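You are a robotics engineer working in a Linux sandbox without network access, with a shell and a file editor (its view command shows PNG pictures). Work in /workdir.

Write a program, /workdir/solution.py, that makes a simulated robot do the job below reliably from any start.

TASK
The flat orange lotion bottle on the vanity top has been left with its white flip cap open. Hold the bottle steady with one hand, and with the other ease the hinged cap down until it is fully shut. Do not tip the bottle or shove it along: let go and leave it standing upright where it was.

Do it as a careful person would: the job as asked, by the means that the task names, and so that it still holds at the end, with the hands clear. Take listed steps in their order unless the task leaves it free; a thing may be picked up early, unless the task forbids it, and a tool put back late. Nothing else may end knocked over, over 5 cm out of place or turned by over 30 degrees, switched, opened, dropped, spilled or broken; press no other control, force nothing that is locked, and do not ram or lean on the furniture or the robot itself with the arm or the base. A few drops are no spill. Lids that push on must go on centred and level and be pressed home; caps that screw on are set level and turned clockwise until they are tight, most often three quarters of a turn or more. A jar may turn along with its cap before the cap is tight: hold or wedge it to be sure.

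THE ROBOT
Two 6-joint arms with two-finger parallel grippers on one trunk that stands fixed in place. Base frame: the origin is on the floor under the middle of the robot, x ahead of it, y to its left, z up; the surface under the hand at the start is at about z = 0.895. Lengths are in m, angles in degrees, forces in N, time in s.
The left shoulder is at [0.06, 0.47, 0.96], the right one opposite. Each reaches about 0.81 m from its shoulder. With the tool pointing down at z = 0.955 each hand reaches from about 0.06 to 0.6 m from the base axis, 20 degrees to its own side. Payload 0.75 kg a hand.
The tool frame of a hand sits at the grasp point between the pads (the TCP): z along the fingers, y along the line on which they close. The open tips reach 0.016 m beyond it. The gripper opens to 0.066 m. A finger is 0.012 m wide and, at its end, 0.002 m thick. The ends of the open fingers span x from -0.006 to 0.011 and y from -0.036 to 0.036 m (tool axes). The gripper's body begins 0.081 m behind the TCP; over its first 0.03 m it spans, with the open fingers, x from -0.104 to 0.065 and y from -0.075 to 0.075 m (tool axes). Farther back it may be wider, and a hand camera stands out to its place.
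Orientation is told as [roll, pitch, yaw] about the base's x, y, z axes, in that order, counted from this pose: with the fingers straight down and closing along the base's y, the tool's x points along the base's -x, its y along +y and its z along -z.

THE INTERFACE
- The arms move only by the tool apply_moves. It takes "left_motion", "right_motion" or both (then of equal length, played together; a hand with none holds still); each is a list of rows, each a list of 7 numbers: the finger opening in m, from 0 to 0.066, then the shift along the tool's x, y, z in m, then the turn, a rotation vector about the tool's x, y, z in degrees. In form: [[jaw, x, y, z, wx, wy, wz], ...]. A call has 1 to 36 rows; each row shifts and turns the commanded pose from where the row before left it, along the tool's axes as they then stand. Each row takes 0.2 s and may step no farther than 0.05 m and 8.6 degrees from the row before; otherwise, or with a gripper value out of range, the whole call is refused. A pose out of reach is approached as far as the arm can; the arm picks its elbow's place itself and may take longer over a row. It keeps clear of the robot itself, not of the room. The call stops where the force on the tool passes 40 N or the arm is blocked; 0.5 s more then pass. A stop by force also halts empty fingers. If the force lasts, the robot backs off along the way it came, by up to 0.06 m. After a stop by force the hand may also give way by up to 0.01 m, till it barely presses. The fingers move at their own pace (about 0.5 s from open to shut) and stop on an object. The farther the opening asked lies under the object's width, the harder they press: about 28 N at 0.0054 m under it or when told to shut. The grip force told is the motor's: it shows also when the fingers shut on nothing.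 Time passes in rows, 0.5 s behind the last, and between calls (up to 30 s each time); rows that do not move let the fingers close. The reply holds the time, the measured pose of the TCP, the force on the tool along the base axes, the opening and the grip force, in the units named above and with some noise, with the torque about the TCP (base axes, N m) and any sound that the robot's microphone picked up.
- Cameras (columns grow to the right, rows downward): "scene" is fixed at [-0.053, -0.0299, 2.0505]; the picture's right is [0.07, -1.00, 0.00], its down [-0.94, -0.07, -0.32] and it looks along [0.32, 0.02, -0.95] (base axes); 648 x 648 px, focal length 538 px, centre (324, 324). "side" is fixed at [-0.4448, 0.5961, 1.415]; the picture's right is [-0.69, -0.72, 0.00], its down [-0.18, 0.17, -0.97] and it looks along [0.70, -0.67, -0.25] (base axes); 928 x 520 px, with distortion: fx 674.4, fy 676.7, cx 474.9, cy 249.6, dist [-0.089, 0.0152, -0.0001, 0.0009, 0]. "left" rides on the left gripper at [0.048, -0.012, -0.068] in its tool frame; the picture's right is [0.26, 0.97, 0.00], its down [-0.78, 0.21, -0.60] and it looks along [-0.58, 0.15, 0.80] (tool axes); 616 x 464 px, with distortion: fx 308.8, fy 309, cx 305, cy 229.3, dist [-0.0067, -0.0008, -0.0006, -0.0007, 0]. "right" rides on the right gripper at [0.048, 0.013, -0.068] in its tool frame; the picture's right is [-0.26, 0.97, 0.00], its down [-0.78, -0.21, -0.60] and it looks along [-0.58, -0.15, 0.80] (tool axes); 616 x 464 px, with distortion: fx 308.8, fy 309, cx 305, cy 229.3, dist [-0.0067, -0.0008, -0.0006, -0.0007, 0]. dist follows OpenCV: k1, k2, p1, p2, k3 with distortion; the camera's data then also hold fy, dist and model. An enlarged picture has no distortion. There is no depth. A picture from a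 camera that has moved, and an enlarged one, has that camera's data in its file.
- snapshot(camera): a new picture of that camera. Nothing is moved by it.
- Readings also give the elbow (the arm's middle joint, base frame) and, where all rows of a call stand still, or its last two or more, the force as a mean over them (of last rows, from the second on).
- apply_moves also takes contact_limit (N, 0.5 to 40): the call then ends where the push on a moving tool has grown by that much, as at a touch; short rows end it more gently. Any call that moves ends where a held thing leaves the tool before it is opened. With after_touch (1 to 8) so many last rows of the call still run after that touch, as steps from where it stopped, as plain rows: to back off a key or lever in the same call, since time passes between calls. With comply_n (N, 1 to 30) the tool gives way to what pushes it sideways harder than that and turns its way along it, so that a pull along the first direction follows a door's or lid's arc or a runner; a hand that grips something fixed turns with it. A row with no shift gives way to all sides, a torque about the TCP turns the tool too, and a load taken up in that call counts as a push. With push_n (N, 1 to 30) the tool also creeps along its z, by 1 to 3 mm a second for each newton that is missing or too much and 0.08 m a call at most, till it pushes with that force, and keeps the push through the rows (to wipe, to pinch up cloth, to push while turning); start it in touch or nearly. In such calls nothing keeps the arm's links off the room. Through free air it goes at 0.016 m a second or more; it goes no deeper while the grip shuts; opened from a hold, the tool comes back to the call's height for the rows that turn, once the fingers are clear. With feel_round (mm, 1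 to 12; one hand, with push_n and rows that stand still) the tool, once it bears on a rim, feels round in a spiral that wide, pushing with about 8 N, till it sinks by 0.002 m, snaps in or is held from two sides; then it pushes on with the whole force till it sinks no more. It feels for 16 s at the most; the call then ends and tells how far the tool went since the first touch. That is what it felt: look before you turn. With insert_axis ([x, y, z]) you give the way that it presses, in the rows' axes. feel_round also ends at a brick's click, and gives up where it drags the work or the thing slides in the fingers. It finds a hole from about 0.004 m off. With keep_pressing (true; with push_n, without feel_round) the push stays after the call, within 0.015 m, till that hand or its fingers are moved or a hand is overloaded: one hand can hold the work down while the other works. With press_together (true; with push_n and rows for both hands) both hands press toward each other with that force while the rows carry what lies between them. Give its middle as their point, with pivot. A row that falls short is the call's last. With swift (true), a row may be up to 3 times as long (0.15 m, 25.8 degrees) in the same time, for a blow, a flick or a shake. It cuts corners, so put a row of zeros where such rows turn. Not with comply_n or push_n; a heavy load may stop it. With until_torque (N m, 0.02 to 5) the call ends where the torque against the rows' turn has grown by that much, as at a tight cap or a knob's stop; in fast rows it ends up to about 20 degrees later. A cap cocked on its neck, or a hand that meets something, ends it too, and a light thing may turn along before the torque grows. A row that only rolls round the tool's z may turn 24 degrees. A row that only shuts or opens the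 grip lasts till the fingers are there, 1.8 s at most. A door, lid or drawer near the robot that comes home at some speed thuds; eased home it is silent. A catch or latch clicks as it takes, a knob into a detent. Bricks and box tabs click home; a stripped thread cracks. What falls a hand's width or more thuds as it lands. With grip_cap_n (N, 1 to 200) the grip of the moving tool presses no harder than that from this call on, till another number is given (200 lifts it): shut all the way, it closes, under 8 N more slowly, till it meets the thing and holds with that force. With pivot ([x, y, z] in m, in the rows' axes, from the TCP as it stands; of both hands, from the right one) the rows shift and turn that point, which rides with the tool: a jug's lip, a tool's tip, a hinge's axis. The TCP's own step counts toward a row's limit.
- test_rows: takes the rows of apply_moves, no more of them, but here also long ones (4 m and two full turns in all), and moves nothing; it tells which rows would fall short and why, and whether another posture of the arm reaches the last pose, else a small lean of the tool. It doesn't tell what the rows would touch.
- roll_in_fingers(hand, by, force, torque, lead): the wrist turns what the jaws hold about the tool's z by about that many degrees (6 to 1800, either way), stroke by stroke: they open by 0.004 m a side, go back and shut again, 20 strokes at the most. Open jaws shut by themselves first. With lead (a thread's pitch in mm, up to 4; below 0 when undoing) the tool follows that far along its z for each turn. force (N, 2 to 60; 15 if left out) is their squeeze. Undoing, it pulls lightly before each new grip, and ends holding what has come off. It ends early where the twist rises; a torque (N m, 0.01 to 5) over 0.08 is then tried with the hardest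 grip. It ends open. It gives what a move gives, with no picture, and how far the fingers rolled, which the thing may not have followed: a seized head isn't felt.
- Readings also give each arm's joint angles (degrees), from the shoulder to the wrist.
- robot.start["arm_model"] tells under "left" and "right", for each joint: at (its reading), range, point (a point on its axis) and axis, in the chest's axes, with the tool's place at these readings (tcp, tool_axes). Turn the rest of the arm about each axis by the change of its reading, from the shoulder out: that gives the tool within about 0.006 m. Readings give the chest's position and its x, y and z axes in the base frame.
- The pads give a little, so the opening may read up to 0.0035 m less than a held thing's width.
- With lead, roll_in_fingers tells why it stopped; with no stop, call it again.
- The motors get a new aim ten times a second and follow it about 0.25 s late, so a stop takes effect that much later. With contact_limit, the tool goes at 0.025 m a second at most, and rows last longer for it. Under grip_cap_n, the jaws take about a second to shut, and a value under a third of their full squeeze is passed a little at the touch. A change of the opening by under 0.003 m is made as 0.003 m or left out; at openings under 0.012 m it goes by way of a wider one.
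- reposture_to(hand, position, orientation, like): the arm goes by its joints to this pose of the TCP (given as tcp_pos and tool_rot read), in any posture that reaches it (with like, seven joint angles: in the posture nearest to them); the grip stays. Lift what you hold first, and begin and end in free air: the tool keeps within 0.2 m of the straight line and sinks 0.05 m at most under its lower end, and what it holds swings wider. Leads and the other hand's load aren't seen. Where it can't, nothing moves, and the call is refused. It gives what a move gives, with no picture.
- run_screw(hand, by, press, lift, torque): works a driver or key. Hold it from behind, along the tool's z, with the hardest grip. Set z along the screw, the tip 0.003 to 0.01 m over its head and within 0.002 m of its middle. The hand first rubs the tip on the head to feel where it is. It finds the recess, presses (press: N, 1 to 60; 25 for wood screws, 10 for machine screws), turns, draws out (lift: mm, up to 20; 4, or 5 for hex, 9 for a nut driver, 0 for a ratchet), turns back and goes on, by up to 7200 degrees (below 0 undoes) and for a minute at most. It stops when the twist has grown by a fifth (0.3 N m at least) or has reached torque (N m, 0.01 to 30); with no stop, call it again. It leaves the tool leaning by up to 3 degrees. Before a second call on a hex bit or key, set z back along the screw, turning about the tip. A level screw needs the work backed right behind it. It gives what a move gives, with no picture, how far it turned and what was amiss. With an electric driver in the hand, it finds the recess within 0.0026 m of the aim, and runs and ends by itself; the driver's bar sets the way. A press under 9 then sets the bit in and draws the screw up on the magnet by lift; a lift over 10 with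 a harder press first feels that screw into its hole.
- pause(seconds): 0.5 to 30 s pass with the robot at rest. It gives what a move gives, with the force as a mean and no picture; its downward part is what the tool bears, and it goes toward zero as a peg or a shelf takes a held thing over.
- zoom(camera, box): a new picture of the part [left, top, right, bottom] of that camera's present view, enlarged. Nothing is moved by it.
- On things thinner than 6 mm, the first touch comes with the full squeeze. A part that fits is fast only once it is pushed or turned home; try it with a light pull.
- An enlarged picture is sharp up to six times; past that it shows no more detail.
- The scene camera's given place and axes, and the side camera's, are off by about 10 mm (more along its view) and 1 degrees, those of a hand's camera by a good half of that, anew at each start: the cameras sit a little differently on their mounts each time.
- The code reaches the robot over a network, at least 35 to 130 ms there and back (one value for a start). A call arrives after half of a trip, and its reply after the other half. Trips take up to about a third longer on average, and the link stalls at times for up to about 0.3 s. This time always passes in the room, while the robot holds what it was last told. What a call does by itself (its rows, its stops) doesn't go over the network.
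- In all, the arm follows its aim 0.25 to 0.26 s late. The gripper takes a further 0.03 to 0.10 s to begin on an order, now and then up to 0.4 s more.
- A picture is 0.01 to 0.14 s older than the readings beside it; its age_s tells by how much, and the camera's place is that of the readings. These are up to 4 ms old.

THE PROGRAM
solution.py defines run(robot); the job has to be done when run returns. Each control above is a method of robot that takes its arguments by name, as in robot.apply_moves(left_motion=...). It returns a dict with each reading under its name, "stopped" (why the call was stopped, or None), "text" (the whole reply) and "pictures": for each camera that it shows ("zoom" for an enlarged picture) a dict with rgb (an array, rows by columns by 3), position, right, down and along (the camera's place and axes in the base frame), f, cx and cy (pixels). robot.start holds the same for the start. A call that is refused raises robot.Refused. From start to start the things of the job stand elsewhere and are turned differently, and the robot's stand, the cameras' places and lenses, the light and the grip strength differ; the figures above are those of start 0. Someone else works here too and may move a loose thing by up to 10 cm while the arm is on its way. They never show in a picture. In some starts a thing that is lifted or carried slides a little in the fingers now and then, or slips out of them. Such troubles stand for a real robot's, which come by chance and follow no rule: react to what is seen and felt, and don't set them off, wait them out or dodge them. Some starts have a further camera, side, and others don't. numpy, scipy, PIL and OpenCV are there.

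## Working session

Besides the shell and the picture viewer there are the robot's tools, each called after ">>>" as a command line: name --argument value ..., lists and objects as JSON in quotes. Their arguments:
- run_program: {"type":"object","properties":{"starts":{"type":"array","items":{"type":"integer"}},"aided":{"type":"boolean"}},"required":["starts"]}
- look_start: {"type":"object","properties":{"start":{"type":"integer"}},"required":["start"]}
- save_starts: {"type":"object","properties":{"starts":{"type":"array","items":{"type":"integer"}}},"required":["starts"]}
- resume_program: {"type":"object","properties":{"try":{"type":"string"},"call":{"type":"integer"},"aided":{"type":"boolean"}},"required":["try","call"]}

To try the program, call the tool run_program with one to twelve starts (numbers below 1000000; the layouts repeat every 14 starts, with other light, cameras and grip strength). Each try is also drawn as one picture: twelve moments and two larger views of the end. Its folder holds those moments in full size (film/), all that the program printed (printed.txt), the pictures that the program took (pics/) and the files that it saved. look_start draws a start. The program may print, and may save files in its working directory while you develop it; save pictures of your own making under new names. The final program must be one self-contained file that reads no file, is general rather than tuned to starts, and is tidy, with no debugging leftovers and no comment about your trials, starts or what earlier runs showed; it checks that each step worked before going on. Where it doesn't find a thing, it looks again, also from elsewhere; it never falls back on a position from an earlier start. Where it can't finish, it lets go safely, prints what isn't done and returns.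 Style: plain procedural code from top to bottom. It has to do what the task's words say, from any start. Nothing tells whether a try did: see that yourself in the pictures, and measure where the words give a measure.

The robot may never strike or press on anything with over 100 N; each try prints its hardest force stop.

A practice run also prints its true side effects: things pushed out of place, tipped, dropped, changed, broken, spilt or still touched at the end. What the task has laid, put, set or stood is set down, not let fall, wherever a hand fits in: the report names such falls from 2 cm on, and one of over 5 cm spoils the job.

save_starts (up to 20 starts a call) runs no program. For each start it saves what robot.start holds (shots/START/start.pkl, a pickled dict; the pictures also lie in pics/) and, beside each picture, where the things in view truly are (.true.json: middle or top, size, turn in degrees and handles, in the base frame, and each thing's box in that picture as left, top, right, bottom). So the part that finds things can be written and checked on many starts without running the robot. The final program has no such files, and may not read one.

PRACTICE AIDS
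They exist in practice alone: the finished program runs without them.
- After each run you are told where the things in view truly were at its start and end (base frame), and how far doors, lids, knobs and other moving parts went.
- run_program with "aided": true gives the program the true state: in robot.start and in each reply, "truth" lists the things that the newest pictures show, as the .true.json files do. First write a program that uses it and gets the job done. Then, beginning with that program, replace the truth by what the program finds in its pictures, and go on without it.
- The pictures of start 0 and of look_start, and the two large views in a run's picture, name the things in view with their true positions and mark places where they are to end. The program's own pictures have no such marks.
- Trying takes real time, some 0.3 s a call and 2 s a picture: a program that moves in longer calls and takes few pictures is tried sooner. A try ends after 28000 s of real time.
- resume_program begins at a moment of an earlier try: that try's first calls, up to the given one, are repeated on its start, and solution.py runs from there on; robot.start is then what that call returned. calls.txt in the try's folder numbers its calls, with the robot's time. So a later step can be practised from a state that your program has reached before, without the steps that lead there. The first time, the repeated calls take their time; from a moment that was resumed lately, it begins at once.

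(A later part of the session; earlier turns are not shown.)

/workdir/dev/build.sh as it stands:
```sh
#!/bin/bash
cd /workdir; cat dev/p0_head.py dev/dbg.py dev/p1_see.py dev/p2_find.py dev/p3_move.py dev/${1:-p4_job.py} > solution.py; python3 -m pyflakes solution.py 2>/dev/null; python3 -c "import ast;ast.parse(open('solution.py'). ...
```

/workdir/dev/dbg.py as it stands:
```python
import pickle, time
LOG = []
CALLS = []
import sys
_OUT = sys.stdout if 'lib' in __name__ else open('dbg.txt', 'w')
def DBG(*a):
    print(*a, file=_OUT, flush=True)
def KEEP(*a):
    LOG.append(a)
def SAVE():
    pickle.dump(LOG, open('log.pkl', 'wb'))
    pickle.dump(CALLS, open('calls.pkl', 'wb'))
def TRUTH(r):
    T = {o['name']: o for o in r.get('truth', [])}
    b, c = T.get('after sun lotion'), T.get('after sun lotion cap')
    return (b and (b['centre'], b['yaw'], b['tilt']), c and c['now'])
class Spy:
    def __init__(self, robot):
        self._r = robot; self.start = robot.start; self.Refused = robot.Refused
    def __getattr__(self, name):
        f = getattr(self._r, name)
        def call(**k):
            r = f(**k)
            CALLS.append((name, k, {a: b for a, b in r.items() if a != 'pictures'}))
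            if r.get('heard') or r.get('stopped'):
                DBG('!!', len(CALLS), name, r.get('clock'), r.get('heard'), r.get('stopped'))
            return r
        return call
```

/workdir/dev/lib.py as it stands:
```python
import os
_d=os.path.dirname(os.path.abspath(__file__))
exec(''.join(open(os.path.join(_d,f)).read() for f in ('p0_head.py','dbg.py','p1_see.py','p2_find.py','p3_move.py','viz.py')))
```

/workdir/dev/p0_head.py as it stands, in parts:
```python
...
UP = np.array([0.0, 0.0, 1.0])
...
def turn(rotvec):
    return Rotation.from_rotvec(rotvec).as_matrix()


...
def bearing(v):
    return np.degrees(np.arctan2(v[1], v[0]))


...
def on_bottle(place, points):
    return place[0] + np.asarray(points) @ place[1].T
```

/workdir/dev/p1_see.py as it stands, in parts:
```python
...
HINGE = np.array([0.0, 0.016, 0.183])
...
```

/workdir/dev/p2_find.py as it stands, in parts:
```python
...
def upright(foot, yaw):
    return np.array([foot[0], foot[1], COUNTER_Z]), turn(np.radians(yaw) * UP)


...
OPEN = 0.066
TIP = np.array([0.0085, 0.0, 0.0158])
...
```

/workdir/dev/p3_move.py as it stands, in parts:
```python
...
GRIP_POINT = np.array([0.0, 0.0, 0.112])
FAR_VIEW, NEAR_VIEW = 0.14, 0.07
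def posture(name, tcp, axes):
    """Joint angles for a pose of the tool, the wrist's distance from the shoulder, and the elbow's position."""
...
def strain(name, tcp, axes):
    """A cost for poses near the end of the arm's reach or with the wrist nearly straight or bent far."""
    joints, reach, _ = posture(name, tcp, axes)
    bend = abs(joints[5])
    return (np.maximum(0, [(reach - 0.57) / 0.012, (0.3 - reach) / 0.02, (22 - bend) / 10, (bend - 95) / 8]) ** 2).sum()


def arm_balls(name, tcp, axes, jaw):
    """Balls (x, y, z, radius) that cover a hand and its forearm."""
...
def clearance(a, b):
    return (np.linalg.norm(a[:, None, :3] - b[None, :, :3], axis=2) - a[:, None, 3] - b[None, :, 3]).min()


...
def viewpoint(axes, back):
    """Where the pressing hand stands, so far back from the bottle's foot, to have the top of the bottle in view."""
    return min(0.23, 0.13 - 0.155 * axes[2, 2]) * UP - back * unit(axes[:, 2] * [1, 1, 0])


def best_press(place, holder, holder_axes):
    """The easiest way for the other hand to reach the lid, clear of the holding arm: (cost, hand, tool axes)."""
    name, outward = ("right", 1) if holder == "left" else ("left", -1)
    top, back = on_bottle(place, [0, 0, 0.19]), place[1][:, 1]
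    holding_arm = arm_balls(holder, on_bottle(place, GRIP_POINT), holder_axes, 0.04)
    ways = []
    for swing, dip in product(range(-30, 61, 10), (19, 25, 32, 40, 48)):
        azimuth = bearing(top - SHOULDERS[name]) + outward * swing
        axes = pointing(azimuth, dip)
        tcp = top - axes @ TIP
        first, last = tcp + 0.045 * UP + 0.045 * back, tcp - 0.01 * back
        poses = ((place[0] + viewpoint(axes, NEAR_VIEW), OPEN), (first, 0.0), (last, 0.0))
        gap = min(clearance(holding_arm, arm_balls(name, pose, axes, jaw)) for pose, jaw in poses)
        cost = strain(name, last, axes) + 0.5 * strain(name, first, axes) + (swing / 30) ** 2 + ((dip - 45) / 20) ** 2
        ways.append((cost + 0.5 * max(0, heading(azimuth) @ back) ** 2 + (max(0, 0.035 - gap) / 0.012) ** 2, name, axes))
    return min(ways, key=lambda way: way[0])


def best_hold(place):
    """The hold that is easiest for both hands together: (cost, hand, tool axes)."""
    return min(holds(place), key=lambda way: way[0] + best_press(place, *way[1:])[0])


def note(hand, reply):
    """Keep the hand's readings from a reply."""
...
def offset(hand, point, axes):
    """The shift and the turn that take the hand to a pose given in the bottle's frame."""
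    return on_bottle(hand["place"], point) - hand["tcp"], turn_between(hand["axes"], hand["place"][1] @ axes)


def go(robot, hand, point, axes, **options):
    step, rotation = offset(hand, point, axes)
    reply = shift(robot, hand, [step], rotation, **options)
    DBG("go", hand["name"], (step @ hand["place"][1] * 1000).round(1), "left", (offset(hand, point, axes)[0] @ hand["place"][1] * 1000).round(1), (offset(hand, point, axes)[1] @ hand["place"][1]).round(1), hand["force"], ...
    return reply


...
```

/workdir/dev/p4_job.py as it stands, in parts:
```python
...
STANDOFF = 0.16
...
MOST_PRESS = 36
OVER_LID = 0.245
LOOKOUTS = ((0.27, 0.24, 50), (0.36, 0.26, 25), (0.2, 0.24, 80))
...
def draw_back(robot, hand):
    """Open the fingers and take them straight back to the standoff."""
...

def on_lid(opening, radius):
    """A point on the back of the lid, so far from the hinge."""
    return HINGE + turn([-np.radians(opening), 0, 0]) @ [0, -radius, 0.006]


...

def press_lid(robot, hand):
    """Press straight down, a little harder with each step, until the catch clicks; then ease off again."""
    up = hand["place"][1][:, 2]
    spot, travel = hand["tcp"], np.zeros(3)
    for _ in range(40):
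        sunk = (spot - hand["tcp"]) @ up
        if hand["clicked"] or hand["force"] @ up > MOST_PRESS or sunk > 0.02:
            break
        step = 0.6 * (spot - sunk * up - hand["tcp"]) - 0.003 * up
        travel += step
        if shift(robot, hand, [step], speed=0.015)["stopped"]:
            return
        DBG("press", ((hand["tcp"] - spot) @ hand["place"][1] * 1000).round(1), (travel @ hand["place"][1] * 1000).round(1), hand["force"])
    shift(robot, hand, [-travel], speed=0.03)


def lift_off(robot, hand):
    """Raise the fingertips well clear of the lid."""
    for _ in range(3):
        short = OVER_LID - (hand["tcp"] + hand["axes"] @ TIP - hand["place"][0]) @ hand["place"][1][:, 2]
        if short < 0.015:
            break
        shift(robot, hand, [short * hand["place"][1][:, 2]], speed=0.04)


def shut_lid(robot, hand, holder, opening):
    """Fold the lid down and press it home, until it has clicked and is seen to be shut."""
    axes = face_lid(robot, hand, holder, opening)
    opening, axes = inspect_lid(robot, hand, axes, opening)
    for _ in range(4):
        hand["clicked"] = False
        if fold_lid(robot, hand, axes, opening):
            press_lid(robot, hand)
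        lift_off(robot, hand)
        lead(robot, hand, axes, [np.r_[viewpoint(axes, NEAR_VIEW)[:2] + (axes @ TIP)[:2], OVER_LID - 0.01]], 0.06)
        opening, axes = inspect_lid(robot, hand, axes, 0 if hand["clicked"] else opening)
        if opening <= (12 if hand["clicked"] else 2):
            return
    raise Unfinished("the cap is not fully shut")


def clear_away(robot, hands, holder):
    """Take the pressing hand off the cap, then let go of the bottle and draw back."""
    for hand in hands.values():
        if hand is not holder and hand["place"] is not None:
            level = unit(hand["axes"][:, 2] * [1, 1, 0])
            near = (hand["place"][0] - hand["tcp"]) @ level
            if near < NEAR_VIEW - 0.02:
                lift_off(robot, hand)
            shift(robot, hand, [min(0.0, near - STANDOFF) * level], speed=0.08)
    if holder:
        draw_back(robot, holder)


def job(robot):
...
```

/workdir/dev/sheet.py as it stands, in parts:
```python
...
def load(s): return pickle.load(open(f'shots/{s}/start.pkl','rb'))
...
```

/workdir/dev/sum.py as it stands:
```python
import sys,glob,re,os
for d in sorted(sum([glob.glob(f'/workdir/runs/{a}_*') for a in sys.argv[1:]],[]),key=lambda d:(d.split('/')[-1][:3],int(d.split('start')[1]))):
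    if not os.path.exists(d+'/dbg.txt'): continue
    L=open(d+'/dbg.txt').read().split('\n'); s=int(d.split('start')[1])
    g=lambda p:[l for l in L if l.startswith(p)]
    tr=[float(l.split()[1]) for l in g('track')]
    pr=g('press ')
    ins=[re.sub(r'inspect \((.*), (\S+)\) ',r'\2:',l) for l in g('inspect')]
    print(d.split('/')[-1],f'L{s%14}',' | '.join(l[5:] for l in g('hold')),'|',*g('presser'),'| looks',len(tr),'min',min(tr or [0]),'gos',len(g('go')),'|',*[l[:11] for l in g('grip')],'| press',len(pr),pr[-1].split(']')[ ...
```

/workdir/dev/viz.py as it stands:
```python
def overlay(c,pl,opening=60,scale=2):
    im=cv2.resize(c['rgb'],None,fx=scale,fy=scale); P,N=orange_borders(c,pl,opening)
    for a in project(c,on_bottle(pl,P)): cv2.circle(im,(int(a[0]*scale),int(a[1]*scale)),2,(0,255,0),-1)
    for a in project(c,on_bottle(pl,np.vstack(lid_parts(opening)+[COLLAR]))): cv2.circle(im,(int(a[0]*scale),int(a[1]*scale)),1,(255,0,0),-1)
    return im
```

View /workdir/runs/008_start8/film.png

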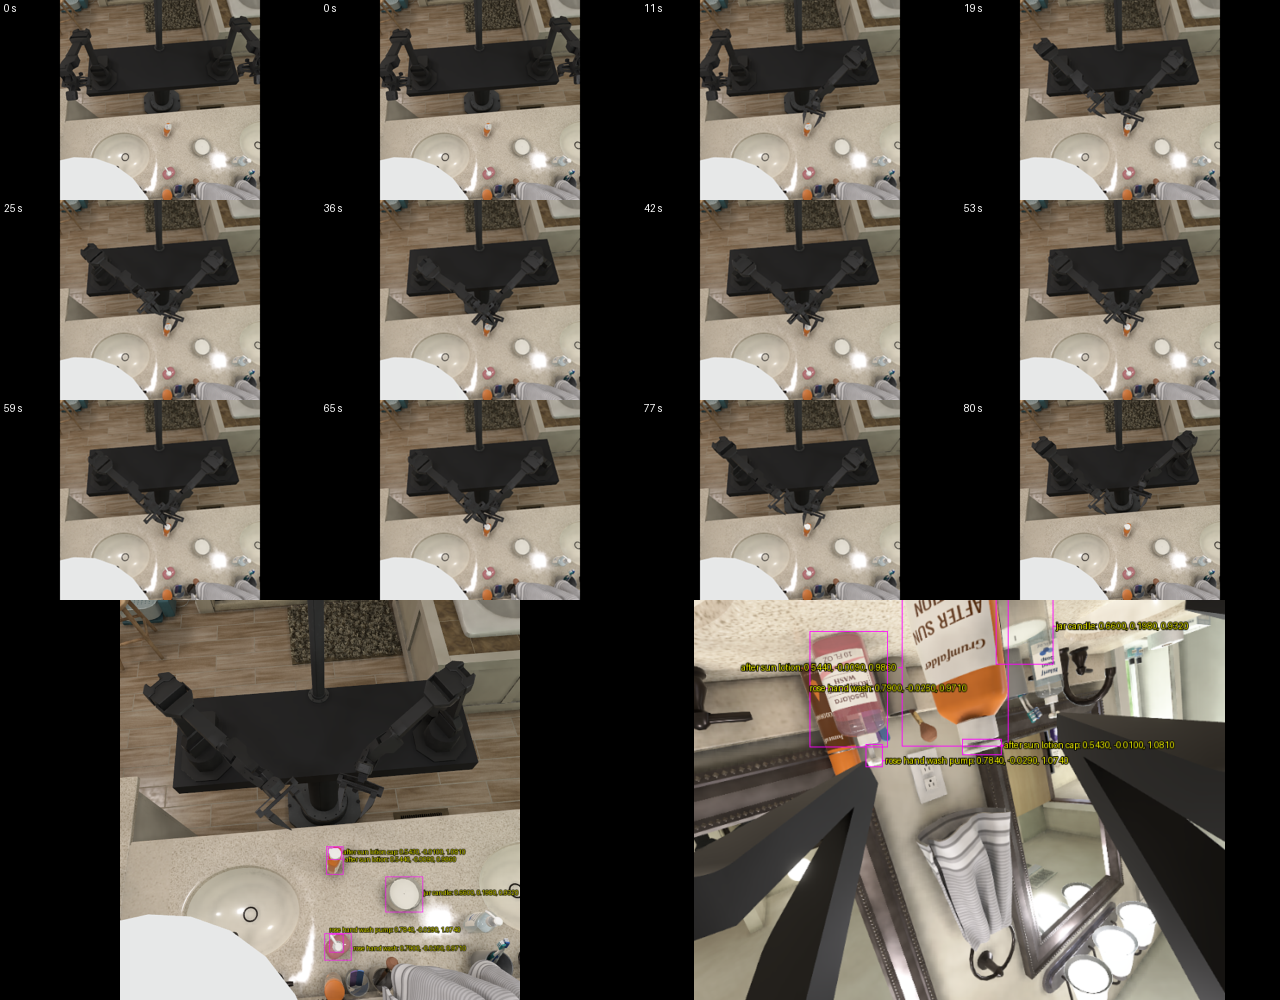

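```bash
cd /workdir && cat > dev/t9.py <<'E'
import sys,glob
sys.path.insert(0,'dev')
from lib import *
for d in sorted(sum([glob.glob(f'runs/{a}_*') for a in sys.argv[1:]],[])):
    C=pickle.load(open(d+'/calls.pkl','rb')); out=[]
    for name in('left','right'):
        R=[]
        for f,k,r in C:
            if name+'_tcp_pos' in r and (name+'_motion' in k or k.get('hand')==name):
                h={'name':name,'clicked':False}; note(h,r); R.append((np.linalg.norm(h['force']),posture(name,h['tcp'],h['axes'])[1]))
        R=np.array(R or [(0,0)]); i=R[:,0].argmax(); out.append('%s maxF %.0f at %.3f, max reach %.3f'%(name,R[i,0],R[i,1],R[:,1].max()))
    print(d[5:],*out,sep=' | ')
E
python3 dev/t9.py 007 008
```

```text
007_start0 | left maxF 21 at 0.494, max reach 0.510 | right maxF 17 at 0.387, max reach 0.412
007_start4 | left maxF 18 at 0.439, max reach 0.452 | right maxF 26 at 0.507, max reach 0.540
007_start5 | left maxF 23 at 0.507, max reach 0.527 | right maxF 33 at 0.594, max reach 0.594
007_start7 | left maxF 31 at 0.524, max reach 0.556 | right maxF 16 at 0.328, max reach 0.397
007_start8 | left maxF 19 at 0.500, max reach 0.501 | right maxF 32 at 0.571, max reach 0.571
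008_start10 | left maxF 20 at 0.422, max reach 0.446 | right maxF 33 at 0.590, max reach 0.590
008_start12 | left maxF 33 at 0.588, max reach 0.588 | right maxF 20 at 0.467, max reach 0.483
008_start13 | left maxF 20 at 0.437, max reach 0.464 | right maxF 33 at 0.573, max reach 0.584
008_start3 | left maxF 22 at 0.497, max reach 0.518 | right maxF 26 at 0.551, max reach 0.561
008_start6 | left maxF 18 at 0.395, max reach 0.414 | right maxF 28 at 0.550, max reach 0.559
008_start8 | left maxF 21 at 0.474, max reach 0.502 | right maxF 39 at 0.581, max reach 0.587
008_start9 | left maxF 21 at 0.447, max reach 0.464 | right maxF 21 at 0.504, max reach 0.536
```

```bash
cd /workdir && python3 - <<'E'
s=open('dev/p3_move.py').read()
s=s.replace('''    return (np.maximum(0, [(reach - 0.57) / 0.012, (0.3 - reach) / 0.02, (22 - bend) / 10, (bend - 95) / 8]) ** 2).sum()''',
'''    excess = [(reach - 0.52) / 0.03, (reach - 0.57) / 0.012, (0.3 - reach) / 0.02, (22 - bend) / 10, (bend - 95) / 8]
    return (np.maximum(0, excess) ** 2).sum()''')
s=s.replace("first, last = tcp + 0.045 * UP + 0.045 * back, tcp - 0.01 * back","first, last = tcp + 0.05 * UP + 0.03 * back, tcp - 0.01 * back")
s=s.replace("cost = strain(name, last, axes) + 0.5 * strain(name, first, axes) + (swing / 30) ** 2 + ((dip - 45) / 20) ** 2","cost = (strain(name, first, axes) + strain(name, last, axes)) / 2 + (swing / 30) ** 2 + ((dip - 42) / 20) ** 2")
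open('dev/p3_move.py','w').write(s)
E
cat > /tmp/p.py <<'E'
import sys,json
sys.path.insert(0,'dev')
from lib import *
for s in range(14):
    T=json.load(open(f'shots/{s}/pics/000_scene.true.json'))['things']; b=[t for t in T if t['name']=='after sun lotion'][0]
    pl=upright(b['centre'],b['yaw']); ch,h,Rh=best_hold(pl); cp,p,Rp=best_press(pl,h,Rh)
    tcp=on_bottle(pl,[0,0,.19])-Rp@TIP; back=pl[1][:,1]; first,last=tcp+.05*UP+.03*back,tcp-.01*back
    A=arm_balls(h,on_bottle(pl,GRIP_POINT),Rh,.04)
    gaps=[clearance(A,arm_balls(p,q,Rp,j)) for q,j in((pl[0]+viewpoint(Rp,FAR_VIEW),OPEN),(pl[0]+viewpoint(Rp,NEAR_VIEW),OPEN),(first,0),(last,0))]
    f=lambda R:'az %4.0f dip %2.0f'%(bearing(R[:,2]),np.degrees(np.arcsin(-R[2,2])))
    qh=posture(h,on_bottle(pl,GRIP_POINT),Rh); q1=posture(p,first,Rp); q2=posture(p,last,Rp)
    print(s,b['centre'][:2],b['yaw'],h[0],f(Rh),'reach %.3f bend %.0f'%(qh[1],qh[0][5]),'|',f(Rp),'rel %4.0f'%((bearing(Rp[:,2])-bearing(back)+180)%360-180),'reach %.3f %.3f bend %.0f %.0f'%(q1[1],q2[1],q1[0][5],q2[0][5]),np.round(gaps,3),'%.1f %.1f'%(ch,cp))
E
python3 /tmp/p.py
```

```text
0 [0.325, 0.055] -105.0 r az   75 dip 14 reach 0.411 bend 26 | az  -57 dip 40 rel  -42 reach 0.478 0.423 bend 44 33 [0.139 0.09  0.06  0.054] 0.1 0.3
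1 [0.401, -0.03] -110.0 r az   70 dip 20 reach 0.399 bend 27 | az  -56 dip 32 rel  -36 reach 0.540 0.486 bend 38 25 [0.12  0.067 0.047 0.046] 0.0 0.8
2 [0.452, 0.028] -70.0 l az  -70 dip 20 reach 0.437 bend 30 | az   62 dip 25 rel   42 reach 0.546 0.491 bend 33 21 [0.118 0.06  0.047 0.047] 0.0 1.5
3 [0.45, -0.082] -76.0 l az  -76 dip 20 reach 0.518 bend 27 | az   45 dip 40 rel   31 reach 0.525 0.468 bend 47 35 [0.125 0.07  0.046 0.044] 0.0 0.4
4 [0.399, 0.012] 168.0 l az  -12 dip 14 reach 0.454 bend 56 | az   75 dip 40 rel  177 reach 0.526 0.526 bend 54 47 [0.09  0.042 0.06  0.028] 0.1 0.9
5 [0.56, 0.01] -68.0 l az  -68 dip 14 reach 0.520 bend 34 | az   44 dip 19 rel   22 reach 0.578 0.524 bend 27 11 [0.096 0.04  0.057 0.056] 0.1 4.4
6 [0.388, 0.011] -81.0 l az  -81 dip 20 reach 0.421 bend 36 | az   56 dip 32 rel   47 reach 0.518 0.467 bend 35 24 [0.129 0.074 0.047 0.047] 0.0 0.5
7 [0.333, -0.05] 74.0 r az   74 dip 20 reach 0.346 bend 29 | az  -62 dip 40 rel  134 reach 0.518 0.512 bend 47 39 [0.138 0.084 0.048 0.045] 0.0 0.0
8 [0.543, -0.008] -25.0 l az  -25 dip 14 reach 0.510 bend 27 | az   54 dip 25 rel  -11 reach 0.577 0.522 bend 37 24 [0.057 0.034 0.032 0.035] 0.1 3.3
9 [0.416, -0.023] 158.0 l az  -22 dip 14 reach 0.466 bend 44 | az   71 dip 40 rel -177 reach 0.510 0.511 bend 53 46 [0.099 0.05  0.06  0.033] 0.1 0.5
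10 [0.485, 0.017] 151.0 l az  -29 dip 14 reach 0.451 bend 29 | az   59 dip 32 rel  178 reach 0.533 0.541 bend 40 34 [0.08  0.044 0.06  0.03 ] 0.1 0.9
11 [0.384, -0.055] -172.0 r az    8 dip 14 reach 0.421 bend 60 | az  -68 dip 25 rel   14 reach 0.532 0.476 bend 30 20 [0.053 0.034 0.03  0.033] 0.1 1.6
12 [0.472, -0.013] 10.0 r az   10 dip  8 reach 0.481 bend 54 | az  -70 dip 32 rel -170 reach 0.537 0.539 bend 47 41 [0.076 0.04  0.072 0.03 ] 0.7 1.2
13 [0.438, -0.044] -39.0 l az  -39 dip 14 reach 0.463 bend 24 | az   48 dip 32 rel   -3 reach 0.515 0.454 bend 35 23 [0.08  0.043 0.042 0.041] 0.1 0.7
```

```bash
cd /workdir && python3 - <<'E'
s=open('dev/p4_job.py').read()
a=s.index('def on_lid('); b=s.index('def press_lid')
s=s[:a]+'''def on_lid(opening, radius, gap=0.0):
    """A point at the back of the lid, so far from the hinge and off its surface by the gap."""
    return HINGE + turn([-np.radians(opening), 0, 0]) @ [0, -radius, 0.006 + gap]


def fingertips(hand):
    """Where the shut fingers end, in the bottle's frame."""
    return (hand["tcp"] + hand["axes"] @ TIP - hand["place"][0]) @ hand["place"][1]


def lead(robot, hand, axes, path, speed, tolerance):
    """Take the fingertips from point to point, going on only when they are near. False if they don't get there."""
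    for point in np.array(path) - axes @ TIP:
        for _ in range(3):
            stopped = go(robot, hand, point, axes, speed=speed)["stopped"]
            miss = np.linalg.norm(offset(hand, point, axes)[0])
            if stopped or miss < tolerance:
                break
        if stopped or miss > 0.02:
            return False
    return True


def cross_over(robot, hand, axes, spot):
    """Take the fingertips up and then across, higher than the lid reaches, to above the spot."""
    return lead(robot, hand, axes, [np.r_[point[:2], OVER_LID] for point in (fingertips(hand), spot)], 0.05, 0.01)


def fold_lid(robot, hand, axes, opening):
    """Come down behind the lid with shut fingers and lead it along its arc as far as the catch."""
    behind, touch, count = on_lid(opening, 0.024, 0.018), on_lid(opening, 0.024), 2 + opening // 9
    down = np.linspace(np.r_[behind[:2], OVER_LID], behind, 6)[1:]
    toward = np.linspace(behind, touch, 5)[1:-1]
    arc = [on_lid(*stage) for stage in zip(np.linspace(opening, 5, count), np.linspace(0.024, 0.026, count))]
    hand["grip"] = 0.0
    return cross_over(robot, hand, axes, behind) and lead(robot, hand, axes, [*down, *toward, *arc], 0.025, 0.006)


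'''+s[b:]
a=s.index('def lift_off('); b=s.index('def shut_lid')
s=s[:a]+s[b:]
s=s.replace('''        lift_off(robot, hand)
        lead(robot, hand, axes, [np.r_[viewpoint(axes, NEAR_VIEW)[:2] + (axes @ TIP)[:2], OVER_LID - 0.01]], 0.06)
''','''        cross_over(robot, hand, axes, viewpoint(axes, NEAR_VIEW) + axes @ TIP)
''')
a=s.index('def clear_away('); b=s.index('def job')
s=s[:a]+'''def clear_away(robot, hands, holder):
    """Take the pressing hand away from the cap, then let go of the bottle and draw back."""
    for hand in hands.values():
        if hand is not holder and hand["place"] is not None:
            axes = hand["place"][1].T @ hand["axes"]
            if np.linalg.norm(fingertips(hand)[:2]) < 0.04:
                cross_over(robot, hand, axes, viewpoint(axes, NEAR_VIEW))
            go(robot, hand, viewpoint(axes, STANDOFF), axes, speed=0.08)
    if holder:
        draw_back(robot, holder)


'''+s[b:]
s=s.replace("OVER_LID = 0.245","OVER_LID = 0.243")
open('dev/p4_job.py','w').write(s)
E
dev/build.sh
```

```text
(no output)
```

>>> run_program --starts '[19,22,25,28,29,30,32,35]' --aided true

```text
start 19: the program ran to its end; ended at 79 s after 77 calls; force stops 0; side effects: none; picture: runs/009_start19/film.png
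truly, at the start (base frame, m): after sun lotion middle [0.56, 0.01, 0.986], turned -68.0 degrees; after sun lotion cap middle [0.57, 0.014, 1.095], turned to 60.0 degrees (shut 0.0, open 125.0); distilled water bottle cap middle [0.56, -0.8, 1.058], turned -90.0 degrees
truly, at the end (base frame, m): after sun lotion middle [0.561, 0.009, 0.986], turned -68.0 degrees; after sun lotion cap middle [0.56, 0.009, 1.081], turned to -0.0 degrees (shut 0.0, open 125.0); jar candle middle [0.76, 0.198, 0.932], turned 0.0 degrees; top vanity drawer middle [0.693, 0.141, 0.765], slid to 0.0 (shut 0.0, open 0.39); rose hand wash pump middle [0.884, -0.029, 1.074], slid to -0.0 (shut 0.0, open 0.014); rose hand wash middle [0.89, -0.025, 0.971], turned -60.0 degrees
truly, parts that move: after sun lotion cap turns from 0 (shut) to 125 (open) degrees: 60 at the start, -0 to 60 on the way, -0 at the end; hand soap pump slides from 0 (shut) to 14 (open) mm: -0 at the start, -0 to -0 on the way, -0 at the end; top vanity drawer slides from 0 (shut) to 390 (open) mm: 0 at the start, 0 to 0 on the way, 0 at the end; rose hand wash pump slides from 0 (shut) to 14 (open) mm: -0 at the start, -0 to -0 on the way, -0 at the end
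Done: the cap is shut and the bottle stands where it was.

start 22: the program ran to its end; ended at 74 s after 72 calls; force stops 0; side effects: none; picture: runs/009_start22/film.png
truly, at the start (base frame, m): after sun lotion middle [0.543, -0.008, 0.986], turned -25.0 degrees; after sun lotion cap middle [0.548, 0.002, 1.095], turned to 60.0 degrees (shut 0.0, open 125.0); distilled water bottle cap middle [0.46, -0.8, 1.058], turned -90.0 degrees; distilled water bottle middle [0.46, -0.8, 0.979], turned -90.0 degrees
truly, at the end (base frame, m): after sun lotion middle [0.544, -0.009, 0.986], turned -25.0 degrees; after sun lotion cap middle [0.543, -0.01, 1.081], turned to -0.0 degrees (shut 0.0, open 125.0); jar candle middle [0.66, 0.198, 0.932], turned 0.0 degrees; rose hand wash pump middle [0.784, -0.029, 1.074], slid to -0.0 (shut 0.0, open 0.014); rose hand wash middle [0.79, -0.025, 0.971], turned -60.0 degrees
truly, parts that move: after sun lotion cap turns from 0 (shut) to 125 (open) degrees: 60 at the start, -0 to 60 on the way, -0 at the end; top vanity drawer slides from 0 (shut) to 390 (open) mm: 0 at the start, 0 to 0 on the way, 0 at the end; rose hand wash pump slides from 0 (shut) to 14 (open) mm: -0 at the start, -0 to -0 on the way, -0 at the end; right sink hot tap turns from 0 (shut) to 80 (open) degrees: 0 at the start, 0 to 0 on the way, 0 at the end; hand soap pump slides from 0 (shut) to 14 (open) mm: -0 at the start, -0 to -0 on the way, -0 at the end
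Done: the cap is shut and the bottle stands where it was.

start 25: the program ran to its end; ended at 80 s after 76 calls; force stops 0; side effects: none; picture: runs/009_start25/film.png
truly, at the start (base frame, m): after sun lotion middle [0.384, -0.055, 0.986], turned -172.0 degrees; after sun lotion cap middle [0.385, -0.066, 1.095], turned to 60.0 degrees (shut 0.0, open 125.0); hand soap pump middle [0.656, 0.35, 1.074], slid to -0.0 (shut 0.0, open 0.014); hand soap middle [0.662, 0.355, 0.971], turned -50.0 degrees
truly, at the end (base frame, m): after sun lotion middle [0.385, -0.053, 0.986], turned -172.0 degrees; after sun lotion cap middle [0.385, -0.052, 1.081], turned to -0.0 degrees (shut 0.0, open 125.0); jar candle middle [0.56, 0.148, 0.932], turned 0.0 degrees; top vanity drawer middle [0.493, 0.091, 0.765], slid to 0.0 (shut 0.0, open 0.39); rose hand wash pump middle [0.684, -0.079, 1.074], slid to -0.0 (shut 0.0, open 0.014); rose hand wash middle [0.69, -0.075, 0.971], turned -60.0 degrees; hand soap pump middle [0.656, 0.35, 1.074], slid to -0.0 (shut 0.0, open 0.014); powder brush middle [0.771, 0.049, 0.984], turned -111.0 degrees; hand soap middle [0.662, 0.355, 0.971], turned -50.0 degrees
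truly, parts that move: after sun lotion cap turns from 0 (shut) to 125 (open) degrees: 60 at the start, -0 to 60 on the way, -0 at the end; hand soap pump slides from 0 (shut) to 14 (open) mm: -0 at the start, -0 to -0 on the way, -0 at the end; top vanity drawer slides from 0 (shut) to 390 (open) mm: 0 at the start, 0 to 0 on the way, 0 at the end; rose hand wash pump slides from 0 (shut) to 14 (open) mm: -0 at the start, -0 to -0 on the way, -0 at the end
Done: the cap is shut and the bottle stands where it was.

start 28: the program ran to its end; ended at 65 s after 64 calls; force stops 0; side effects: none; picture: runs/009_start28/film.png
truly, at the start (base frame, m): after sun lotion middle [0.325, 0.055, 0.986], turned -105.0 degrees; after sun lotion cap middle [0.335, 0.052, 1.095], turned to 60.0 degrees (shut 0.0, open 125.0); hand soap pump middle [0.656, 0.35, 1.074], slid to -0.0 (shut 0.0, open 0.014); distilled water bottle cap middle [0.36, -0.85, 1.058], turned -90.0 degrees; mint mouthwash bottle cap middle [0.46, -0.835, 1.048], turned -80.0 degrees; hand soap middle [0.662, 0.355, 0.971], turned -50.0 degrees; distilled water bottle middle [0.36, -0.85, 0.979], turned -90.0 degrees; mint mouthwash bottle middle [0.46, -0.835, 0.974], turned -80.0 degrees
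truly, at the end (base frame, m): after sun lotion middle [0.326, 0.056, 0.986], turned -105.0 degrees; after sun lotion cap middle [0.325, 0.056, 1.081], turned to -0.0 degrees (shut 0.0, open 125.0); jar candle middle [0.56, 0.148, 0.932], turned 0.0 degrees; rose hand wash pump middle [0.684, -0.079, 1.074], slid to -0.0 (shut 0.0, open 0.014); top vanity drawer middle [0.493, 0.091, 0.765], slid to 0.0 (shut 0.0, open 0.39); rose hand wash middle [0.69, -0.075, 0.971], turned -60.0 degrees; hand soap pump middle [0.656, 0.35, 1.074], slid to -0.0 (shut 0.0, open 0.014)
truly, parts that move: after sun lotion cap turns from 0 (shut) to 125 (open) degrees: 60 at the start, -0 to 60 on the way, -0 at the end; hand soap pump slides from 0 (shut) to 14 (open) mm: -0 at the start, -0 to -0 on the way, -0 at the end; rose hand wash pump slides from 0 (shut) to 14 (open) mm: -0 at the start, -0 to -0 on the way, -0 at the end; top vanity drawer slides from 0 (shut) to 390 (open) mm: 0 at the start, 0 to 0 on the way, 0 at the end
Done: the cap is shut and the bottle stands where it was.

start 29: the program ran to its end; ended at 74 s after 69 calls; force stops 0; side effects: none; picture: runs/009_start29/film.png
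truly, at the start (base frame, m): after sun lotion middle [0.401, -0.03, 0.986], turned -110.0 degrees; after sun lotion cap middle [0.411, -0.034, 1.095], turned to 60.0 degrees (shut 0.0, open 125.0); hand soap pump middle [0.606, 0.3, 1.074], slid to -0.0 (shut 0.0, open 0.014); hand soap middle [0.612, 0.305, 0.971], turned -50.0 degrees; distilled water bottle cap middle [0.31, -0.9, 1.058], turned -90.0 degrees; mint mouthwash bottle cap middle [0.41, -0.885, 1.048], turned -80.0 degrees
truly, at the end (base frame, m): after sun lotion middle [0.402, -0.029, 0.986], turned -110.0 degrees; after sun lotion cap middle [0.401, -0.028, 1.081], turned to -0.0 degrees (shut 0.0, open 125.0); jar candle middle [0.51, 0.098, 0.932], turned 0.0 degrees; rose hand wash pump middle [0.634, -0.129, 1.074], slid to -0.0 (shut 0.0, open 0.014); rose hand wash middle [0.64, -0.125, 0.971], turned -60.0 degrees; hand soap pump middle [0.606, 0.3, 1.074], slid to -0.0 (shut 0.0, open 0.014); top vanity drawer middle [0.443, 0.041, 0.765], slid to 0.0 (shut 0.0, open 0.39); hand soap middle [0.612, 0.305, 0.971], turned -50.0 degrees; deodorant cap middle [0.74, -0.145, 1.065], turned -55.0 degrees; purple emery board middle [0.729, -0.089, 0.975], turned -79.0 degrees; powder brush middle [0.721, -0.001, 0.984], turned -111.0 degrees; deodorant spray middle [0.74, -0.145, 0.986], turned -55.0 degrees; blue emery board middle [0.728, -0.071, 0.975], turned -101.0 degrees; glass tumbler middle [0.738, -0.08, 0.95], turned 0.0 degrees; right sink hot tap middle [0.728, -0.317, 0.926], turned to 0.0 degrees (shut 0.0, open 80.0); brush cup middle [0.736, -0.008, 0.945], turned 0.0 degrees
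truly, parts that move: after sun lotion cap turns from 0 (shut) to 125 (open) degrees: 60 at the start, -0 to 60 on the way, -0 at the end; hand soap pump slides from 0 (shut) to 14 (open) mm: -0 at the start, -0 to -0 on the way, -0 at the end; rose hand wash pump slides from 0 (shut) to 14 (open) mm: -0 at the start, -0 to -0 on the way, -0 at the end; top vanity drawer slides from 0 (shut) to 390 (open) mm: 0 at the start, 0 to 0 on the way, 0 at the end; right sink hot tap turns from 0 (shut) to 80 (open) degrees: 0 at the start, 0 to 0 on the way, 0 at the end
Done: the cap is shut and the bottle stands where it was.

start 30: the program ran to its end; ended at 71 s after 69 calls; force stops 0; side effects: none; picture: runs/009_start30/film.png
truly, at the start (base frame, m): after sun lotion middle [0.452, 0.028, 0.986], turned -70.0 degrees; after sun lotion cap middle [0.462, 0.032, 1.095], turned to 60.0 degrees (shut 0.0, open 125.0); hand soap pump middle [0.656, 0.3, 1.074], slid to -0.0 (shut 0.0, open 0.014); hand soap middle [0.662, 0.305, 0.971], turned -50.0 degrees
truly, at the end (base frame, m): after sun lotion middle [0.453, 0.026, 0.986], turned -70.0 degrees; after sun lotion cap middle [0.452, 0.026, 1.081], turned to -0.0 degrees (shut 0.0, open 125.0); jar candle middle [0.56, 0.098, 0.932], turned 0.0 degrees; hand soap pump middle [0.656, 0.3, 1.074], slid to -0.0 (shut 0.0, open 0.014); hand soap middle [0.662, 0.305, 0.971], turned -50.0 degrees; rose hand wash pump middle [0.684, -0.129, 1.074], slid to -0.0 (shut 0.0, open 0.014); top vanity drawer middle [0.493, 0.041, 0.765], slid to 0.0 (shut 0.0, open 0.39); rose hand wash middle [0.69, -0.125, 0.971], turned -60.0 degrees; teal toothbrush middle [0.751, 0.302, 0.992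], turned -79.0 degrees; powder brush middle [0.771, -0.001, 0.984], turned -111.0 degrees; blue toothbrush middle [0.754, 0.317, 0.989], turned -100.0 degrees; toothbrush cup middle [0.775, 0.31, 0.95], turned 0.0 degrees; deodorant cap middle [0.79, -0.145, 1.065], turned -55.0 degrees; purple emery board middle [0.779, -0.089, 0.975], turned -79.0 degrees; brush cup middle [0.786, -0.008, 0.945], turned 0.0 degrees; blue emery board middle [0.778, -0.071, 0.975], turned -101.0 degrees
truly, parts that move: after sun lotion cap turns from 0 (shut) to 125 (open) degrees: 60 at the start, -0 to 60 on the way, -0 at the end; hand soap pump slides from 0 (shut) to 14 (open) mm: -0 at the start, -0 to -0 on the way, -0 at the end; top vanity drawer slides from 0 (shut) to 390 (open) mm: 0 at the start, 0 to 0 on the way, 0 at the end; rose hand wash pump slides from 0 (shut) to 14 (open) mm: -0 at the start, -0 to -0 on the way, -0 at the end
Done: the cap is shut and the bottle stands where it was.

start 32: the program ran to its end; ended at 70 s after 60 calls; force stops 0; side effects: none; picture: runs/009_start32/film.png
truly, at the start (base frame, m): after sun lotion middle [0.399, 0.012, 0.986], turned 168.0 degrees; after sun lotion cap middle [0.397, 0.002, 1.095], turned to 60.0 degrees (shut 0.0, open 125.0); hand soap pump middle [0.606, 0.3, 1.074], slid to -0.0 (shut 0.0, open 0.014); hand soap middle [0.612, 0.305, 0.971], turned -50.0 degrees; distilled water bottle cap middle [0.31, -0.9, 1.058], turned -90.0 degrees; mint mouthwash bottle cap middle [0.41, -0.885, 1.048], turned -80.0 degrees
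truly, at the end (base frame, m): after sun lotion middle [0.4, 0.01, 0.986], turned 167.0 degrees; after sun lotion cap middle [0.4, 0.011, 1.081], turned to -0.0 degrees (shut 0.0, open 125.0); rose hand wash pump middle [0.634, -0.129, 1.074], slid to -0.0 (shut 0.0, open 0.014); jar candle middle [0.51, 0.098, 0.932], turned 0.0 degrees; rose hand wash middle [0.64, -0.125, 0.971], turned -60.0 degrees; top vanity drawer middle [0.443, 0.041, 0.765], slid to 0.0 (shut 0.0, open 0.39); deodorant cap middle [0.74, -0.145, 1.065], turned -55.0 degrees; powder brush middle [0.721, -0.001, 0.984], turned -111.0 degrees; purple emery board middle [0.729, -0.089, 0.975], turned -79.0 degrees; blue emery board middle [0.728, -0.071, 0.975], turned -101.0 degrees; deodorant spray middle [0.74, -0.145, 0.986], turned -55.0 degrees; glass tumbler middle [0.738, -0.08, 0.95], turned 0.0 degrees; brush cup middle [0.736, -0.008, 0.945], turned 0.0 degrees; right sink hot tap middle [0.728, -0.317, 0.926], turned to 0.0 degrees (shut 0.0, open 80.0); hand soap pump middle [0.606, 0.3, 1.074], slid to -0.0 (shut 0.0, open 0.014)
truly, parts that move: after sun lotion cap turns from 0 (shut) to 125 (open) degrees: 60 at the start, -0 to 60 on the way, -0 at the end; hand soap pump slides from 0 (shut) to 14 (open) mm: -0 at the start, -0 to -0 on the way, -0 at the end; top vanity drawer slides from 0 (shut) to 390 (open) mm: 0 at the start, 0 to 0 on the way, 0 at the end; rose hand wash pump slides from 0 (shut) to 14 (open) mm: -0 at the start, -0 to -0 on the way, -0 at the end; right sink hot tap turns from 0 (shut) to 80 (open) degrees: 0 at the start, 0 to 0 on the way, 0 at the end
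Done: the cap is shut and the bottle stands where it was.

start 35: the program ran to its end; ended at 65 s after 64 calls; force stops 0; side effects: none; picture: runs/009_start35/film.png
truly, at the start (base frame, m): after sun lotion middle [0.333, -0.05, 0.986], turned 74.0 degrees; after sun lotion cap middle [0.323, -0.047, 1.095], turned to 60.0 degrees (shut 0.0, open 125.0); hand soap pump middle [0.656, 0.3, 1.074], slid to -0.0 (shut 0.0, open 0.014); rose hand wash pump middle [0.684, -0.129, 1.074], slid to -0.0 (shut 0.0, open 0.014); hand soap middle [0.662, 0.305, 0.971], turned -50.0 degrees
truly, at the end (base frame, m): after sun lotion middle [0.334, -0.049, 0.986], turned 74.0 degrees; after sun lotion cap middle [0.335, -0.05, 1.081], turned to -0.0 degrees (shut 0.0, open 125.0); jar candle middle [0.56, 0.098, 0.932], turned 0.0 degrees; rose hand wash pump middle [0.684, -0.129, 1.074], slid to -0.0 (shut 0.0, open 0.014); rose hand wash middle [0.69, -0.125, 0.971], turned -60.0 degrees; top vanity drawer middle [0.493, 0.041, 0.765], slid to 0.0 (shut 0.0, open 0.39); hand soap pump middle [0.656, 0.3, 1.074], slid to -0.0 (shut 0.0, open 0.014)
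truly, parts that move: after sun lotion cap turns from 0 (shut) to 125 (open) degrees: 60 at the start, -0 to 60 on the way, -0 at the end; hand soap pump slides from 0 (shut) to 14 (open) mm: -0 at the start, -0 to -0 on the way, -0 at the end; rose hand wash pump slides from 0 (shut) to 14 (open) mm: -0 at the start, -0 to -0 on the way, -0 at the end; top vanity drawer slides from 0 (shut) to 390 (open) mm: 0 at the start, 0 to 0 on the way, 0 at the end
Done: the cap is shut and the bottle stands where it was.
```

```bash
cd /workdir && python3 dev/sum.py 009; python3 dev/t9.py 009; wc -l dev/p*.py solution.py; cat dev/build.sh
```

```text
009_start19 L5 left [0.562 0.003 0.895] -68 60 0.1 -68 14 | presser 3.2 54 19 | looks 10 min 0.85 gos 25 | grip 0.0389 | press 21  [-0.4 -2.3 12.5 | ['60.0:60 0.76 0.3', '-0.0:0 0.72 0.32'] final [-1.6  2.4 -8.5] [-0.2  0.4  0. ]
009_start22 L8 left [ 0.526 -0.026  0.895] -25 60 0.1 -25 14 | presser 3.5 44 25 | looks 10 min 0.74 gos 26 | grip 0.0381 | press 15  [ 7.8 11.1 14.3 | ['60.0:65 0.63 0.33', '-0.0:2 0.74 0.31'] final [1.3 1.9 1. ] [-0.1  0.1 -0.1]
009_start25 L11 right [ 0.383 -0.045  0.895] -172 60 0.1 8 14 | presser 1.6 -68 25 | looks 10 min 0.78 gos 27 | grip 0.0385 | press 18  [ 2.2 -2.5 13.3 | ['60.0:55 0.67 0.28', '-0.0:2 0.77 0.3'] final [ 0.1  1.2 -2. ] [-0.1 -0.2 -0.2]
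009_start28 L0 right [0.366 0.052 0.895] -105 60 0.0 75 20 | presser 0.3 -57 40 | looks 9 min 0.79 gos 24 | grip 0.038  | press 11  [ 4.8 -7.7 19.9 | ['60.0:60 0.76 0.29', '-0.0:2 0.73 0.24'] final [-1.6  2.3 -1.9] [-0.1  0.  -0.7]
009_start29 L1 right [ 0.397 -0.049  0.895] -109 60 0.0 71 20 | presser 0.8 -56 32 | looks 9 min 0.79 gos 27 | grip 0.0387 | press 13  [ 9.9 -9.5 15.2 | ['60.0:65 0.71 0.3', '-0.0:2 0.85 0.51'] final [-0.9  2.3 -1.3] [-0.1  0.1 -0.1]
009_start30 L2 left [0.475 0.023 0.895] -70 60 0.0 -70 20 | presser 1.1 52 32 | looks 9 min 0.89 gos 26 | grip 0.0391 | press 14  [ 8.3  6.2 14.6 | ['60.0:60 0.74 0.34', '-0.0:0 0.84 0.22'] final [-3.5 -1.3 -7.4] [-0.1  0.4  0.8]
009_start32 L4 left [0.395 0.012 0.895] 168 60 0.1 -12 14 | presser 1.0 75 32 | looks 9 min 0.73 gos 24 | grip 0.0385 | press 7  [11.3 10.6 17.3 | ['60.0:60 0.87 0.42', '-0.0:2 0.81 0.41'] final [ 3.4  2.7 -3.1] [ 0.2 -0.3 -0.3]
009_start35 L7 right [ 0.317 -0.064  0.895] 73 65 0.4 73 20 | presser 0.0 -62 40 | looks 10 min 0.76 gos 24 | grip 0.0389 | press 9  [  5.9 -12.8  22.1 | ['60.0:60 0.78 0.28', '-0.0:0 0.78 0.29'] final [ 1.5  2.7 -0.6] [-0.1  0.1 -0.3]
009_start19 | left maxF 24 at 0.497, max reach 0.518 | right maxF 31 at 0.580, max reach 0.580
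009_start22 | left maxF 22 at 0.484, max reach 0.508 | right maxF 32 at 0.550, max reach 0.568
009_start25 | left maxF 22 at 0.491, max reach 0.514 | right maxF 18 at 0.474, max reach 0.474
009_start28 | left maxF 23 at 0.402, max reach 0.471 | right maxF 18 at 0.403, max reach 0.426
009_start29 | left maxF 23 at 0.505, max reach 0.531 | right maxF 16 at 0.358, max reach 0.397
009_start30 | left maxF 18 at 0.420, max reach 0.439 | right maxF 26 at 0.542, max reach 0.553
009_start32 | left maxF 18 at 0.439, max reach 0.450 | right maxF 23 at 0.485, max reach 0.519
009_start35 | left maxF 27 at 0.496, max reach 0.533 | right maxF 16 at 0.326, max reach 0.387
   57 dev/p0_head.py
  264 dev/p1_see.py
  162 dev/p2_find.py
  157 dev/p3_move.py
  241 dev/p4_job.py
   77 dev/plan.py
  909 solution.py
 1867 total
#!/bin/bash
cd /workdir; cat dev/p0_head.py dev/dbg.py dev/p1_see.py dev/p2_find.py dev/p3_move.py dev/${1:-p4_job.py} > solution.py; python3 -m pyflakes solution.py 2>/dev/null; python3 -c "import ast;ast.parse(open('solution.py').read())"
```

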